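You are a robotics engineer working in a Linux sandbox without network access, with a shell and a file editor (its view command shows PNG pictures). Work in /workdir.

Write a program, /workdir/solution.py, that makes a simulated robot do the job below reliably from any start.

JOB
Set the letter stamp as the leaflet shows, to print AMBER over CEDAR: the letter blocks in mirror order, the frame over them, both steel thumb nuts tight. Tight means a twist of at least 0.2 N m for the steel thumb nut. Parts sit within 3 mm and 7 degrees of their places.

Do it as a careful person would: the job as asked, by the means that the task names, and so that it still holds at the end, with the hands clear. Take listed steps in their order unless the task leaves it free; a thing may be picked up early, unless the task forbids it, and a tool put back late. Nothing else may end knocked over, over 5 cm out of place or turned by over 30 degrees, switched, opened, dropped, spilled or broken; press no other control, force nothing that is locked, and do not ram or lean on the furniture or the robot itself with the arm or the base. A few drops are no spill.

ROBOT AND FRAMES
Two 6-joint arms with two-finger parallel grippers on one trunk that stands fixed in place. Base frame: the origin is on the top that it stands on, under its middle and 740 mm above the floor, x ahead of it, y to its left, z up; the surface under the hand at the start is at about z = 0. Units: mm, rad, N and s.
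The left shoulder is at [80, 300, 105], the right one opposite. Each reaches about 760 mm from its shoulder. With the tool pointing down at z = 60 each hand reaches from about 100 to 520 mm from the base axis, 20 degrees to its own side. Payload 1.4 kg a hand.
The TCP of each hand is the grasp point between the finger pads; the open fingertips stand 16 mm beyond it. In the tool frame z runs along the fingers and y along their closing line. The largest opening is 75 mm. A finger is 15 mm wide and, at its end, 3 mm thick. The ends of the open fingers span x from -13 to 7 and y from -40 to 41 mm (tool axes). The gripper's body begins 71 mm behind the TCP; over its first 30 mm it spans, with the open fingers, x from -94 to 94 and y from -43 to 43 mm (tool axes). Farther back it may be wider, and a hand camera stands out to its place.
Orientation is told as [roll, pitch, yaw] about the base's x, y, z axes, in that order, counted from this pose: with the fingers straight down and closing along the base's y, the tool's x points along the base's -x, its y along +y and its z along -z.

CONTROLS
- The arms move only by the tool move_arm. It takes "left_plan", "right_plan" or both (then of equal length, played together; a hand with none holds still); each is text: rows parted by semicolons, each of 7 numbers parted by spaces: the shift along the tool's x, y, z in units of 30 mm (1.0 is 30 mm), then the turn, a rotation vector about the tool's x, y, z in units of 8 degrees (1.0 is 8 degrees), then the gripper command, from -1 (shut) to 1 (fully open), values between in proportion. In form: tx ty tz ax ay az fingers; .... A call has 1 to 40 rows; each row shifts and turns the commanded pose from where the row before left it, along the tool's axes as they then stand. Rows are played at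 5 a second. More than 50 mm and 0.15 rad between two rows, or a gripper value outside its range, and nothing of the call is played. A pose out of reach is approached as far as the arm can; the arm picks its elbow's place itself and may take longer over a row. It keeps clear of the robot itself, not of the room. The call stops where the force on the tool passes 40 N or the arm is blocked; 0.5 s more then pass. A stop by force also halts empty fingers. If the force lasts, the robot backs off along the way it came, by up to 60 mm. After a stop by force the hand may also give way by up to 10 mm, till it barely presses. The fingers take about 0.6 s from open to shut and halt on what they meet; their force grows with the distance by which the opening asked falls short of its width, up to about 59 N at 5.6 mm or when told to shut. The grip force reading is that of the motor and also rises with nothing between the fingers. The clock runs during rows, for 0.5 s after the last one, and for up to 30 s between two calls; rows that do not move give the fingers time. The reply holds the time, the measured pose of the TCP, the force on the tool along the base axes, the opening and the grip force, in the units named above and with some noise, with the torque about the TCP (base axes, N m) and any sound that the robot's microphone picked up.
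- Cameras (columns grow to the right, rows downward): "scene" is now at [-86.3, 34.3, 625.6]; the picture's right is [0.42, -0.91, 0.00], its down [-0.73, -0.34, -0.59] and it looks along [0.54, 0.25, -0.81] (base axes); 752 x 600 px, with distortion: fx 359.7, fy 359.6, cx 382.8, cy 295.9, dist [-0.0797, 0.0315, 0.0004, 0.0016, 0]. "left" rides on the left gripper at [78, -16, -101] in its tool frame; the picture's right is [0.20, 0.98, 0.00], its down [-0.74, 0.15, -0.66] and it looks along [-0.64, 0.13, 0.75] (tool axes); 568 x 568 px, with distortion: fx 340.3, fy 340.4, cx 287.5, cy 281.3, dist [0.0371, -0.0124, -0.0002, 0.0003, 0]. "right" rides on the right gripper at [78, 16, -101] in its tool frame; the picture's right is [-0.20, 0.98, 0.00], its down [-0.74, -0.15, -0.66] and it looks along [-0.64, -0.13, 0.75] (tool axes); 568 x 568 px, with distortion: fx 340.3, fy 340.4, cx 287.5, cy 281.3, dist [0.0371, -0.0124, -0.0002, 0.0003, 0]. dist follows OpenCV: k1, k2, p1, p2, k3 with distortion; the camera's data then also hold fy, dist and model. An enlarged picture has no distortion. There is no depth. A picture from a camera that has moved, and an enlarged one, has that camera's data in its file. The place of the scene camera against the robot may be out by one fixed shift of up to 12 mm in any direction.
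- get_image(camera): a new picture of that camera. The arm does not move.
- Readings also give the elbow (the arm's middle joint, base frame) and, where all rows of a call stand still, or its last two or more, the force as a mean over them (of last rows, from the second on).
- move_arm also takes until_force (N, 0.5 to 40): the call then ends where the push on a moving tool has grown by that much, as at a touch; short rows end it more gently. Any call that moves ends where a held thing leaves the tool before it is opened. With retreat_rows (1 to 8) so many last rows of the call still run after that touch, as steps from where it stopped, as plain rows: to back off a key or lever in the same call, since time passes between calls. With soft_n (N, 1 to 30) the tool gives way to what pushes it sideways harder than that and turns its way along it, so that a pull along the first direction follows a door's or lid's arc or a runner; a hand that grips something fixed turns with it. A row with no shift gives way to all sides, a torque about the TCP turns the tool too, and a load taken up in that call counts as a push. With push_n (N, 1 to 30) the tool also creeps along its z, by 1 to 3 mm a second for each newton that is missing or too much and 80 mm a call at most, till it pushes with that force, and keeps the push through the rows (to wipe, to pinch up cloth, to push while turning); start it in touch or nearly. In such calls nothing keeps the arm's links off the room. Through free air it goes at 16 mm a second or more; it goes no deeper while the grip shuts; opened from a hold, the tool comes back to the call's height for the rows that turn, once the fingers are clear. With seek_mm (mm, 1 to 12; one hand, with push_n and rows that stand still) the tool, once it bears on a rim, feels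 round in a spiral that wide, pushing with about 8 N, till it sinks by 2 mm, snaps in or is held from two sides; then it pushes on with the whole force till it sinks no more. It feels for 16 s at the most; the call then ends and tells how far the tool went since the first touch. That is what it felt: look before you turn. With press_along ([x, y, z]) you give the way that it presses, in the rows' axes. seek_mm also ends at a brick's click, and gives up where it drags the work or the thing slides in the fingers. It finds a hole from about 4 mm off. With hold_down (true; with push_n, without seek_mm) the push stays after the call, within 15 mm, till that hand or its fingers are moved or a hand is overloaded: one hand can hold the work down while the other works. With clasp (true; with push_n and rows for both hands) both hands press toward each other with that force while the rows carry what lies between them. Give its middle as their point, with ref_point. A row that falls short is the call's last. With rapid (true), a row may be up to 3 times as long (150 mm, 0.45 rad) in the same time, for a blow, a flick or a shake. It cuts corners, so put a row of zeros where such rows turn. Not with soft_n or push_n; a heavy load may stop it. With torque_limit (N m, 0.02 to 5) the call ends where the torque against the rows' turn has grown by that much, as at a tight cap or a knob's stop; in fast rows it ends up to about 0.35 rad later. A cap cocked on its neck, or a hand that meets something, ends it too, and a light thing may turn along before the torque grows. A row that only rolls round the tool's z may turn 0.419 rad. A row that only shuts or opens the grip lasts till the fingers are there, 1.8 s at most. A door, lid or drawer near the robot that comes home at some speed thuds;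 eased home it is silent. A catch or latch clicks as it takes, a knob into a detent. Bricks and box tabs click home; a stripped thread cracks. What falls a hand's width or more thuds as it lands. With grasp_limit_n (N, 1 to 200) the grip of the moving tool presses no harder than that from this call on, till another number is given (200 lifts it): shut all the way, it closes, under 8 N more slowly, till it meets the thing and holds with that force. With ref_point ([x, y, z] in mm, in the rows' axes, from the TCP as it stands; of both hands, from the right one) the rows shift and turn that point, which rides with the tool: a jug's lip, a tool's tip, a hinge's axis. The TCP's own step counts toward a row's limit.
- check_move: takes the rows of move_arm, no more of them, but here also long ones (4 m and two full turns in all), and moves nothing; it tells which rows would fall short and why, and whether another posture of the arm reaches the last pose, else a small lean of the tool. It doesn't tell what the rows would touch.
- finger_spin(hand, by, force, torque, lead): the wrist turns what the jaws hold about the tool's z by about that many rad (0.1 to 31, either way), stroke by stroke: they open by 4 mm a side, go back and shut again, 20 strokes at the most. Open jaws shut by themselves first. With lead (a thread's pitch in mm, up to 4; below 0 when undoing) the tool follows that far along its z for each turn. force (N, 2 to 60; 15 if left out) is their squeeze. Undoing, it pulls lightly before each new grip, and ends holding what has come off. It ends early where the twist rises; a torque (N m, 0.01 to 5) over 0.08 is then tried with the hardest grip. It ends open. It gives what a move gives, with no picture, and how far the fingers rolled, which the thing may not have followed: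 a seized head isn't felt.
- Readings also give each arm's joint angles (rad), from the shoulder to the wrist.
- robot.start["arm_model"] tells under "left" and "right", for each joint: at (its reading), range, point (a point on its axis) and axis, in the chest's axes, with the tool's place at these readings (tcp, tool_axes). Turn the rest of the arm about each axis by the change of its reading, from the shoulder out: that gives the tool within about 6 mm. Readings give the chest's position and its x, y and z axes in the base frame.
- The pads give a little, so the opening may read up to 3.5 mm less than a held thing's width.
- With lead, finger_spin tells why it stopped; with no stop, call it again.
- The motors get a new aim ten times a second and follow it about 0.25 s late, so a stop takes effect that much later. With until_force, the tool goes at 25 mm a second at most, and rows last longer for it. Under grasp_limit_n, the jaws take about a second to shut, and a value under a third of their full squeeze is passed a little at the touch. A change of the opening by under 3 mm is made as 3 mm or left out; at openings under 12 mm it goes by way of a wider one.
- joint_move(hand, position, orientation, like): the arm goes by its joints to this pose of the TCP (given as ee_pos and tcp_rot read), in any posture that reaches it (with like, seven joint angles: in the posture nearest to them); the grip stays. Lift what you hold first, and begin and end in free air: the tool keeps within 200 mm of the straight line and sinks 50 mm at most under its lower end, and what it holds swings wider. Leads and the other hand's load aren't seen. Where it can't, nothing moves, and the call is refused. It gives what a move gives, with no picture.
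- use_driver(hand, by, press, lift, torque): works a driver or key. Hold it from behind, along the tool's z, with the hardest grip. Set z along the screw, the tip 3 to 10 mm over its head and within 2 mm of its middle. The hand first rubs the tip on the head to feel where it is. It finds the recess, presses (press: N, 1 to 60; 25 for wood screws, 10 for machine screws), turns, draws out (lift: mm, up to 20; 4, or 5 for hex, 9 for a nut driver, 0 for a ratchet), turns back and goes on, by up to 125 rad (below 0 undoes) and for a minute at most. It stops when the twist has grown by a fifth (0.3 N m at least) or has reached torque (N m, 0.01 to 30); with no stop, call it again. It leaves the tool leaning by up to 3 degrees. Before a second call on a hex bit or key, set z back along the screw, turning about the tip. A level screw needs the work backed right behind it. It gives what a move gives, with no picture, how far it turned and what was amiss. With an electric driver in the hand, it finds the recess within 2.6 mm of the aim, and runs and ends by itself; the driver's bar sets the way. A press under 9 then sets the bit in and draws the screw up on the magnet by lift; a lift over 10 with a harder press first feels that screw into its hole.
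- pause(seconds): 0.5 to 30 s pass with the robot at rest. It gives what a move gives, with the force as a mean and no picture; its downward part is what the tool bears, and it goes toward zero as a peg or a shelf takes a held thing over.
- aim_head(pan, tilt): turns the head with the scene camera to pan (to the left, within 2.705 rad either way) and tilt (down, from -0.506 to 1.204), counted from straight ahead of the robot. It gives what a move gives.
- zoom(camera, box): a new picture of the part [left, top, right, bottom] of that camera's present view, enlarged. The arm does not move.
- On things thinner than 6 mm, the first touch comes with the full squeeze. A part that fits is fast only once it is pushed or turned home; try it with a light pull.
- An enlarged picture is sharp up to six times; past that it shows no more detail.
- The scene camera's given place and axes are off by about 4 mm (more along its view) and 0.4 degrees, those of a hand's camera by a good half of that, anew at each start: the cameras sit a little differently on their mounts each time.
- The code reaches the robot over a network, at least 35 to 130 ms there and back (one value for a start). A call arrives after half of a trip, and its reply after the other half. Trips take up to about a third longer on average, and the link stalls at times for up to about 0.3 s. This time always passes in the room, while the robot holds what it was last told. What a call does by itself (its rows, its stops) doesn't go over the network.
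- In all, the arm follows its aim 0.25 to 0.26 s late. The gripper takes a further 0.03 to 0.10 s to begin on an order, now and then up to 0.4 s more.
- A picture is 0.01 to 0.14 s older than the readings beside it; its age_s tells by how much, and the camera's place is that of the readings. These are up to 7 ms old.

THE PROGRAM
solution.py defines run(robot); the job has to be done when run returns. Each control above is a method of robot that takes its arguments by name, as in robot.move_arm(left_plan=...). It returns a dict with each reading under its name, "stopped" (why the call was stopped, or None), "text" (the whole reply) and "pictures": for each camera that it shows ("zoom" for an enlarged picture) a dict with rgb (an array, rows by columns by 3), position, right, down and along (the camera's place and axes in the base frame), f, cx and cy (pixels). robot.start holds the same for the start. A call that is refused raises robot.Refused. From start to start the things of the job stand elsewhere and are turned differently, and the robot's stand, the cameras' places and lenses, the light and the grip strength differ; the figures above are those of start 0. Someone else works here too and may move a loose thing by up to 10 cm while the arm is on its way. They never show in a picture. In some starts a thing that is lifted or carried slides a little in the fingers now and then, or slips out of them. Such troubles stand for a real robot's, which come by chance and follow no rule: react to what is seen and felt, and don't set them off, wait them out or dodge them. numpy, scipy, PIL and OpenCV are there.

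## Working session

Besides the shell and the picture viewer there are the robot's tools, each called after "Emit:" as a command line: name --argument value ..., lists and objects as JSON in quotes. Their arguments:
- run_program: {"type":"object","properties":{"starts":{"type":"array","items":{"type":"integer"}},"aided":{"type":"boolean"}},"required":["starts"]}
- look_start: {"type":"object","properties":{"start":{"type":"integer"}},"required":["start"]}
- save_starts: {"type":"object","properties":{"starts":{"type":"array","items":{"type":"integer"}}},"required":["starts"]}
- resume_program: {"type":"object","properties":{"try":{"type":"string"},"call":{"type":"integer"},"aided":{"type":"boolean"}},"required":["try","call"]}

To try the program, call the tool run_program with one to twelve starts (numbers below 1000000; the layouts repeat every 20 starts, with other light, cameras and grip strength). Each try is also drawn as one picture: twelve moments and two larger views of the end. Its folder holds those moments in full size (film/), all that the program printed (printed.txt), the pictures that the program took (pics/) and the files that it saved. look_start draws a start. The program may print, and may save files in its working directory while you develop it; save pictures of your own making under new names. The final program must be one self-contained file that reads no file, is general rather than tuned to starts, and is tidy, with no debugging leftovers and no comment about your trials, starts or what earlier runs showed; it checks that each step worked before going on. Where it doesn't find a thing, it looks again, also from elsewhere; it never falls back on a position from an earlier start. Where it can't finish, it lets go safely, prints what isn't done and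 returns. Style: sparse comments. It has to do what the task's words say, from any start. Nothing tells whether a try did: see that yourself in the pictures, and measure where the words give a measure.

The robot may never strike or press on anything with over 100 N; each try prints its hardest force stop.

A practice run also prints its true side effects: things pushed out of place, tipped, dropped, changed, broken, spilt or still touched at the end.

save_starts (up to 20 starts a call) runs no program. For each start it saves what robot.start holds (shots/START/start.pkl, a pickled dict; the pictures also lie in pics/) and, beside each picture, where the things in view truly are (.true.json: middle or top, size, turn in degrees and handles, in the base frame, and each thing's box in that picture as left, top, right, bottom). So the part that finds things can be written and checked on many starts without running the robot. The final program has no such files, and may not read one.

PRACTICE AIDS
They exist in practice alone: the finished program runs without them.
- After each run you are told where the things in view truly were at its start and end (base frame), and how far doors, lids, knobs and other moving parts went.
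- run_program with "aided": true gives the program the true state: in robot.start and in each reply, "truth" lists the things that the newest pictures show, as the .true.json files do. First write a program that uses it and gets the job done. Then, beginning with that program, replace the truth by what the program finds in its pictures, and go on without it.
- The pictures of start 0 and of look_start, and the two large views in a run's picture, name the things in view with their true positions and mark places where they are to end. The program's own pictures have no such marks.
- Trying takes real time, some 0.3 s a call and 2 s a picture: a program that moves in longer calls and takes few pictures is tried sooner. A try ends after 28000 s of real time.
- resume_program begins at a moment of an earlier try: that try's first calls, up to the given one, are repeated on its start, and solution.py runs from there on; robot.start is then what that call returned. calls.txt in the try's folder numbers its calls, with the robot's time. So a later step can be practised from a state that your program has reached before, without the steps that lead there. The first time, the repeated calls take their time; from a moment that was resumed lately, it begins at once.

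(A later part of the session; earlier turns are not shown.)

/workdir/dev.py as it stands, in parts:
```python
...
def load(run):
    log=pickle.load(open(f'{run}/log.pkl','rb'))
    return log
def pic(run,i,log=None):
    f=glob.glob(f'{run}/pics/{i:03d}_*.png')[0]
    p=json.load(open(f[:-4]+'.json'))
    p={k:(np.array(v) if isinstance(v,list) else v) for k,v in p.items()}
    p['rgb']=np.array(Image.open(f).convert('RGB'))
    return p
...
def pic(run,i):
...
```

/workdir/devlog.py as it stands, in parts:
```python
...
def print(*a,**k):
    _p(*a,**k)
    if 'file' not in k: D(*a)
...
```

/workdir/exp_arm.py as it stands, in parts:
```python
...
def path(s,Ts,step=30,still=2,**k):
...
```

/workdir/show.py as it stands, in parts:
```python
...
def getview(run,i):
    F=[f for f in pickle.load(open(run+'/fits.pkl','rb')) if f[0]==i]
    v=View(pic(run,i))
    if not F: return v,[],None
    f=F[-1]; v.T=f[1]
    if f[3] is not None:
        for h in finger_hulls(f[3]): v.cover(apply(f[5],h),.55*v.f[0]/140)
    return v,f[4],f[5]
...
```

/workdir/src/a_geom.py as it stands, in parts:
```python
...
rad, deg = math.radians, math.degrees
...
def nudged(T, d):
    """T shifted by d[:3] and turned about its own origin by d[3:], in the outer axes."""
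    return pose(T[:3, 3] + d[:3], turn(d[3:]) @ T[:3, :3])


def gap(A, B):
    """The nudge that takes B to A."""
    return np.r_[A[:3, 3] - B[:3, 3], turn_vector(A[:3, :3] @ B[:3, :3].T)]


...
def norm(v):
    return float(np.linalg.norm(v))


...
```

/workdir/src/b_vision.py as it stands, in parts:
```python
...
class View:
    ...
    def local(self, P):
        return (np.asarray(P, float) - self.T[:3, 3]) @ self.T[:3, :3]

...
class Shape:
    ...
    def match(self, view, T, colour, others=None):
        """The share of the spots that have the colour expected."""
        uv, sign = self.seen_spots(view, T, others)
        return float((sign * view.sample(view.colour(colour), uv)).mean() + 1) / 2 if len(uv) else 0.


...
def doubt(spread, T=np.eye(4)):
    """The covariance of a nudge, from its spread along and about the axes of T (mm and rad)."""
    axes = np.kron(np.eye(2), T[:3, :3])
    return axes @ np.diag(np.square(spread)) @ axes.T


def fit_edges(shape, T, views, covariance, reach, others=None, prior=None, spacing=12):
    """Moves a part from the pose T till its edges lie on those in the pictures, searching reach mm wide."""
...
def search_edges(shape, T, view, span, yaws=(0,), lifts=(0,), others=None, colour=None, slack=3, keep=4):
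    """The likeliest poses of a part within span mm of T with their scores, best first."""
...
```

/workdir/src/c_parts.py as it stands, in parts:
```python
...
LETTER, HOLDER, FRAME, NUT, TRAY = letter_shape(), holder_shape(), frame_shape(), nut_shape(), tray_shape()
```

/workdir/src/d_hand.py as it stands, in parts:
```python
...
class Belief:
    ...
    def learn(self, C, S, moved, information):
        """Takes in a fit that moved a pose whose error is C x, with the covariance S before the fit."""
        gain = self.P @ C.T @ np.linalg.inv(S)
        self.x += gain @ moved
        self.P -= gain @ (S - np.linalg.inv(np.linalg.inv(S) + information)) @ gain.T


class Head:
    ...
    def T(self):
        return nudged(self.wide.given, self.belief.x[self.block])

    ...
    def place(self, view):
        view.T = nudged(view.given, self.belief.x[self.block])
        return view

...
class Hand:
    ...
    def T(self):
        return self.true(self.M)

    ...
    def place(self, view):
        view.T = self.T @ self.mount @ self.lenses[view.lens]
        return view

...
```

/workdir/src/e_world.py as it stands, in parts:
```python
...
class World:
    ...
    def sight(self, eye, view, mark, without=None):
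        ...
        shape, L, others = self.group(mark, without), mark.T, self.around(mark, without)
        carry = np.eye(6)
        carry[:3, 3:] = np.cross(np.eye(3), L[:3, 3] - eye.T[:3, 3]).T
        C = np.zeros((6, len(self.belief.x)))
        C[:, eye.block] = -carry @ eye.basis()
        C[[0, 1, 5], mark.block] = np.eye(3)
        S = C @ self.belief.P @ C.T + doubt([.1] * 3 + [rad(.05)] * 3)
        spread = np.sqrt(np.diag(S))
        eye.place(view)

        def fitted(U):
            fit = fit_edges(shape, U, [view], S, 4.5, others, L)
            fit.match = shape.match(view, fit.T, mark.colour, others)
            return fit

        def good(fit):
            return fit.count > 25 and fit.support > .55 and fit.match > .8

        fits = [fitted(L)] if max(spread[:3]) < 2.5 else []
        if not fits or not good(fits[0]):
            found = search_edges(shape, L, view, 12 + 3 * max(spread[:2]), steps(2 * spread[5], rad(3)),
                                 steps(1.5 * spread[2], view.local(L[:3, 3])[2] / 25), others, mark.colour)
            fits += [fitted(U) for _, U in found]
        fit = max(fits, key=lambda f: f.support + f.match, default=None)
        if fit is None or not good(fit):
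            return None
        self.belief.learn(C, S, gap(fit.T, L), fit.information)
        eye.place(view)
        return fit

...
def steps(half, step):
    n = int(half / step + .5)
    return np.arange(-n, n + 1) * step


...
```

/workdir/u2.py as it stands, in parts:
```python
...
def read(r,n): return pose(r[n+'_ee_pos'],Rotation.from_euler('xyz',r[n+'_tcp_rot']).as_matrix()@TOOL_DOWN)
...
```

View /tmp/a.png

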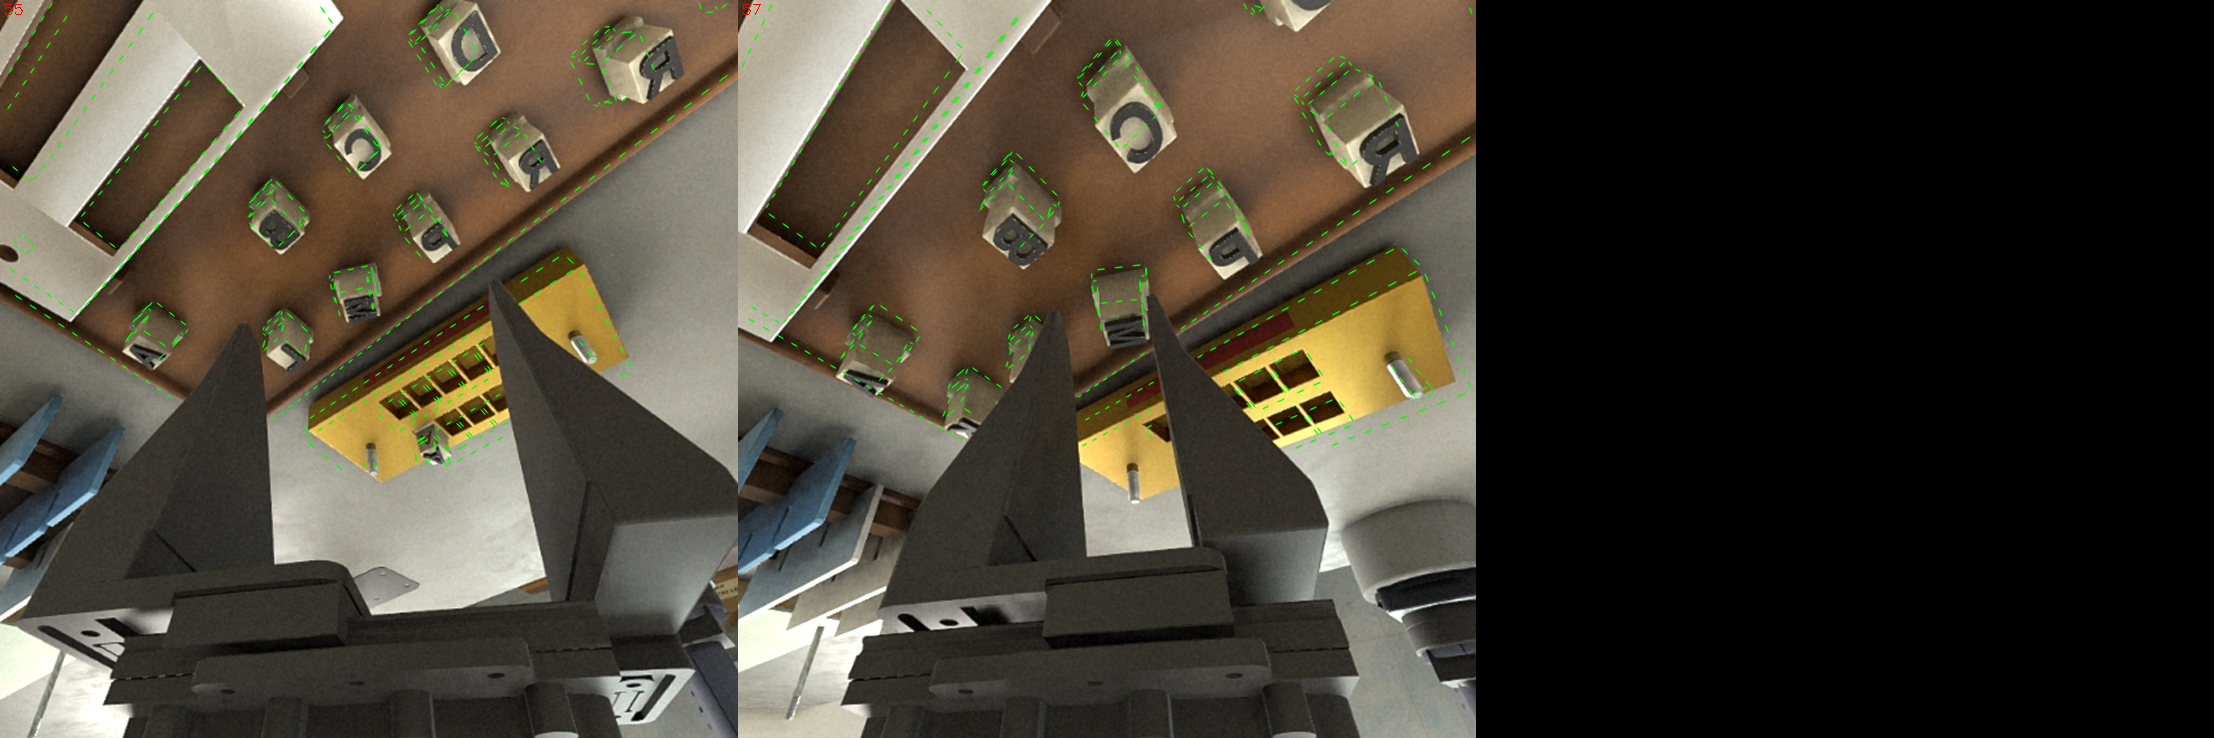

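```bash
cd /workdir && cat > replay.py <<'E'
"""replay.py RUN [extra.py]: runs the present sources on the logged replies of a run"""
import sys,glob,os
import dev
class Fake:
    class Refused(Exception): pass
    def __init__(s,run):
        s.run=run; s.log=dev.load(run); s.i=0; s.start=dict(s.log[0][2])
    def __getattr__(s,n):
        def f(**k):
            s.i+=1
            if s.i>=len(s.log) or s.log[s.i][0]!=n: raise SystemExit('replay ends at %d: %s'%(s.i,n))
            r=dict(s.log[s.i][2])
            if r.get('pictures'): r['pictures']={list(r['pictures'])[0]:dev.pic(s.run,s.i)}
            return r
        return f
if __name__=='__main__':
    run=os.path.abspath('runs/'+sys.argv[1])
    src=''.join(open(f).read() for f in sorted(glob.glob('src/*.py'))+['devlog.py']+sys.argv[2:])
    os.makedirs('/tmp/rp',exist_ok=True); os.chdir('/tmp/rp'); open('sol.py','w').write(src)
    g={'__name__':'sol'}; exec(compile(src,'sol.py','exec'),g); g['run'](Fake(run))
E
python - <<'E'
s=open('src/e_world.py').read()
a=s.index("        def fitted(U):"); b=s.index("        self.belief.learn(C, S")
s=s[:a]+'''        tracking = max(spread[:3]) < 2.5

        def guesses():
            if tracking:
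                yield L
            lean = 1.5 * max(spread[3:5])
            for tilt in [(0, 0)] + [(lean, 0), (-lean, 0), (0, lean), (0, -lean)] * (lean > rad(1.5)):
                found = search_edges(shape, nudged(L, np.r_[0, 0, 0, tilt, 0]), view, 12 + 3 * max(spread[:2]),
                                     steps(2 * spread[5], rad(3)),
                                     steps(1.5 * spread[2], view.local(L[:3, 3])[2] / 25), others, mark.colour)
                yield from (U for _, U in found)

        fit = None
        for U in guesses():
            other = fit_edges(shape, U, [view], S, 4.5, others, L)
            for _ in range(0 if U is L else 4):
                again = fit_edges(shape, other.T, [view], S, 6, others, L)
                if again.support < other.support + .01:
                    break
                other = again
            other.match = shape.match(view, other.T, mark.colour, others)
            if other.count > 25 and other.match > .8 and (not fit or other.support > fit.support):
                fit = other
            if fit and fit.support > (.76 if U is L else .85):
                break
        if not fit or fit.support < (.64 if tracking else .74):
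            return None
'''+s[b:]
s=s.replace("        eye.place(view)\n\n        tracking","        eye.place(view)\n        tracking")
open('src/e_world.py','w').write(s)
E
python replay.py 011_start13 2>&1 | tail -n 3; grep "\[\(11\|5[0-9]\|6[0-9]\)\] sight" /tmp/rp/dev.txt | cut -c1-150
```

```text
    for tilt in [(0, 0)] + [(lean, 0), (-lean, 0), (0, lean), (0, -lean)] * (lean > rad(1.5)):
                           ~~~~~~~~~~~~~~~~~~~~~~~~~~~~~~~~~~~~~~~~~~~~~~~^~~~~~~~~~~~~~~~~~~
TypeError: can't multiply sequence by non-int of type 'numpy.bool'
```

```bash
cd /workdir && python - <<'E'
s=open('src/e_world.py').read()
s=s.replace("for tilt in [(0, 0)] + [(lean, 0), (-lean, 0), (0, lean), (0, -lean)] * (lean > rad(1.5)):","for tilt in ((0, 0), (lean, 0), (-lean, 0), (0, lean), (0, -lean))[:5 if lean > rad(1.5) else 1]:")
open('src/e_world.py','w').write(s)
E
python replay.py 011_start13 2>&1 | tail -n 3; grep "\[\(11\|5[0-9]\|6[0-9]\)\] sight" /tmp/rp/dev.txt | cut -c1-150
```

```text
M 3.3 right False
calls 63 pics 25
replay ends at 63: get_image
  [11] sight left tray (array([-11.93,   6.69,   3.54,  -1.  ,   3.28,  -1.59]), 0.92, 0.99, 452) 1.8
  [55] sight right tray (array([-13.52,  17.73,  11.82,   3.65,  -3.74,  -1.85]), 0.91, 0.96, 396) 2.6
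  [57] sight right tray (array([ 0.95,  1.8 ,  0.07,  0.3 , -0.36, -0.08]), 0.95, 0.94, 332) 0.1
  [59] sight right tray (array([ 0.11,  0.37, -0.15,  0.04, -0.09, -0.06]), 0.96, 0.97, 360) 0.1
  [61] sight right tray (array([-0.28,  0.3 ,  0.04,  0.06, -0.04, -0.01]), 0.96, 0.97, 357) 0.1
```

```bash
cd /workdir && cat > v2.py <<'E'
from show import *
import re
for run in ('011_start7','011_start16','011_start14','011_start13'):
    L=open(f'runs/{run}/dev.txt').read().split('\n'); prev=False; seen=set()
    F={f[0]:f for f in pickle.load(open(f'runs/{run}/fits.pkl','rb'))}
    fresh=False
    for l in L:
        if '] grip' in l: fresh=True
        m=re.match(r'\s*\[(\d+)\] refit (\w+).*local',l)
        if not(m and fresh): continue
        fresh=False; i=int(m[1]); v,parts,T=getview('runs/'+run,i)
        if v.f[0]<400: continue
        U=min((W for n,W in parts if n==m[2]),key=lambda W:norm(W[:3,3]-T[:3,3]))
        S=doubt((4,.15,4,.006,.12,.006),T)
        best=None
        for dx,dz,dl in itertools.product((-4,0,4),(-4,0,4),(-.15,0,.15)):
            G=nudged(U,np.r_[T[:3,:3]@(dx,0,dz),T[:3,:3]@(0,dl,0)])
            f=fit_edges(LETTER,G,[v],S,2.5,None,U,spacing=10)
            if best is None or f.support*f.count**.3>best.support*best.count**.3: best=f
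        f0=fit_edges(LETTER,U,[v],S,1.5,None,U,spacing=10)
        R=np.kron(np.eye(2),T[:3,:3].T); c=np.eye(4); c[:3,3]=(0,0,13)
        print(run[-2:],i,m[2],(R@gap(best.T@c,U@c)*[1,1,1,57,57,57])[[0,1,2,4]],round(best.support,2),best.count,'|',(R@gap(f0.T@c,U@c)*[1,1,1,57,57,57])[[0,1,2,4]],round(f0.support,2),f0.count)
E
python v2.py
```

```text
t7 22 A [-0.35  0.01 -1.09  1.26] 0.95 21 | [-0.35  0.01 -1.09  1.26] 0.95 21
t7 38 M [-1.52 -0.04  0.16  8.59] 1.0 19 | [-0.77 -0.01 -0.03  3.93] 0.99 17
t7 54 B [-0.15 -0.    0.47  3.47] 0.94 19 | [-0.15 -0.    0.47  3.47] 0.94 19
t7 80 E [-1.72  0.11  1.    2.41] 0.93 20 | [-1.73  0.11  1.03  2.35] 0.89 20
t7 98 R [-1.46  0.09  1.47  5.01] 0.92 18 | [-1.42  0.09  1.4   4.98] 0.92 18
t7 118 R [-1.61  0.12  1.38  5.31] 0.85 21 | [-1.26  0.12  1.39  2.85] 0.84 21
t7 136 A [-4.77  0.1  -0.58  3.16] 0.97 21 | [-1.18  0.06  2.13  1.23] 0.39 34
16 22 A [-0.38  0.01 -0.04  1.49] 0.92 24 | [-0.38  0.01 -0.05  1.49] 0.93 24
16 38 M [-2.63 -0.08  1.48  9.69] 0.93 17 | [-0.27 -0.05 -0.58  1.39] 0.87 18
16 62 B [-0.78 -0.02  0.43  1.82] 0.95 20 | [-0.77 -0.02  0.42  1.83] 0.95 20
16 80 E [-0.33  0.    0.72  2.12] 0.92 41 | [-0.33  0.    0.73  2.12] 0.92 41
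16 102 R [-2.02  0.    0.6  11.66] 0.88 24 | [-0.9  -0.    0.44  1.83] 0.85 26
16 122 C [-0.66 -0.    0.75  2.89] 0.88 31 | [-0.64 -0.    0.73  2.88] 0.88 31
16 143 E [-1.18  0.06  0.65  1.71] 0.92 23 | [-1.19  0.05  0.67  1.73] 0.92 23
16 165 D [-0.95  0.08  0.06  4.14] 0.96 34 | [-0.55  0.08  0.08  1.46] 0.95 35
16 186 A [-0.12 -0.01  0.2   1.42] 0.98 21 | [-0.22 -0.01  0.34  1.46] 0.94 21
16 220 R [-0.38  0.06  0.29  1.89] 0.93 31 | [-0.38  0.06  0.3   1.9 ] 0.93 31
14 22 A [-1.11  0.03 -0.23  4.1 ] 0.99 18 | [-0.64  0.01 -0.34  1.42] 0.95 19
14 40 M [-1.01  0.    0.36  4.04] 1.0 18 | [-1.02  0.    0.37  4.05] 1.0 18
14 64 B [-0.34  0.01  0.17  1.79] 0.94 18 | [-0.34  0.01  0.17  1.8 ] 0.94 18
14 88 E [-0.67  0.04  0.24  1.5 ] 0.92 24 | [-0.67  0.04  0.24  1.54] 0.92 24
14 106 R [-0.54  0.01  0.65  2.34] 1.0 20 | [-0.54  0.01  0.65  2.33] 1.0 20
14 126 C [-0.73  0.02 -0.56  1.73] 0.96 23 | [-0.73  0.02 -0.56  1.73] 0.96 23
14 144 E [-1.44  0.02 -1.19 -0.6 ] 1.0 23 | [-1.34 -0.01  0.81  6.17] 0.6 26
14 166 D [-1.12  0.    0.15  1.67] 0.96 23 | [-1.12  0.    0.14  1.68] 0.96 23
14 182 A [-0.36  0.03 -0.4   1.4 ] 1.0 16 | [-0.35  0.03 -0.4   1.39] 1.0 16
14 206 R [-2.28  0.03 -1.08  1.59] 0.95 21 | [ 0.49  0.02  1.76 -0.37] 0.51 31
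13 34 A [-1.34 -0.01 -0.05  1.98] 0.92 25 | [-1.33 -0.01 -0.06  1.98] 0.92 25
13 68 M [-0.73 -0.01 -0.74  6.93] 1.0 17 | [-0.26 -0.   -0.34  1.82] 0.79 19
```

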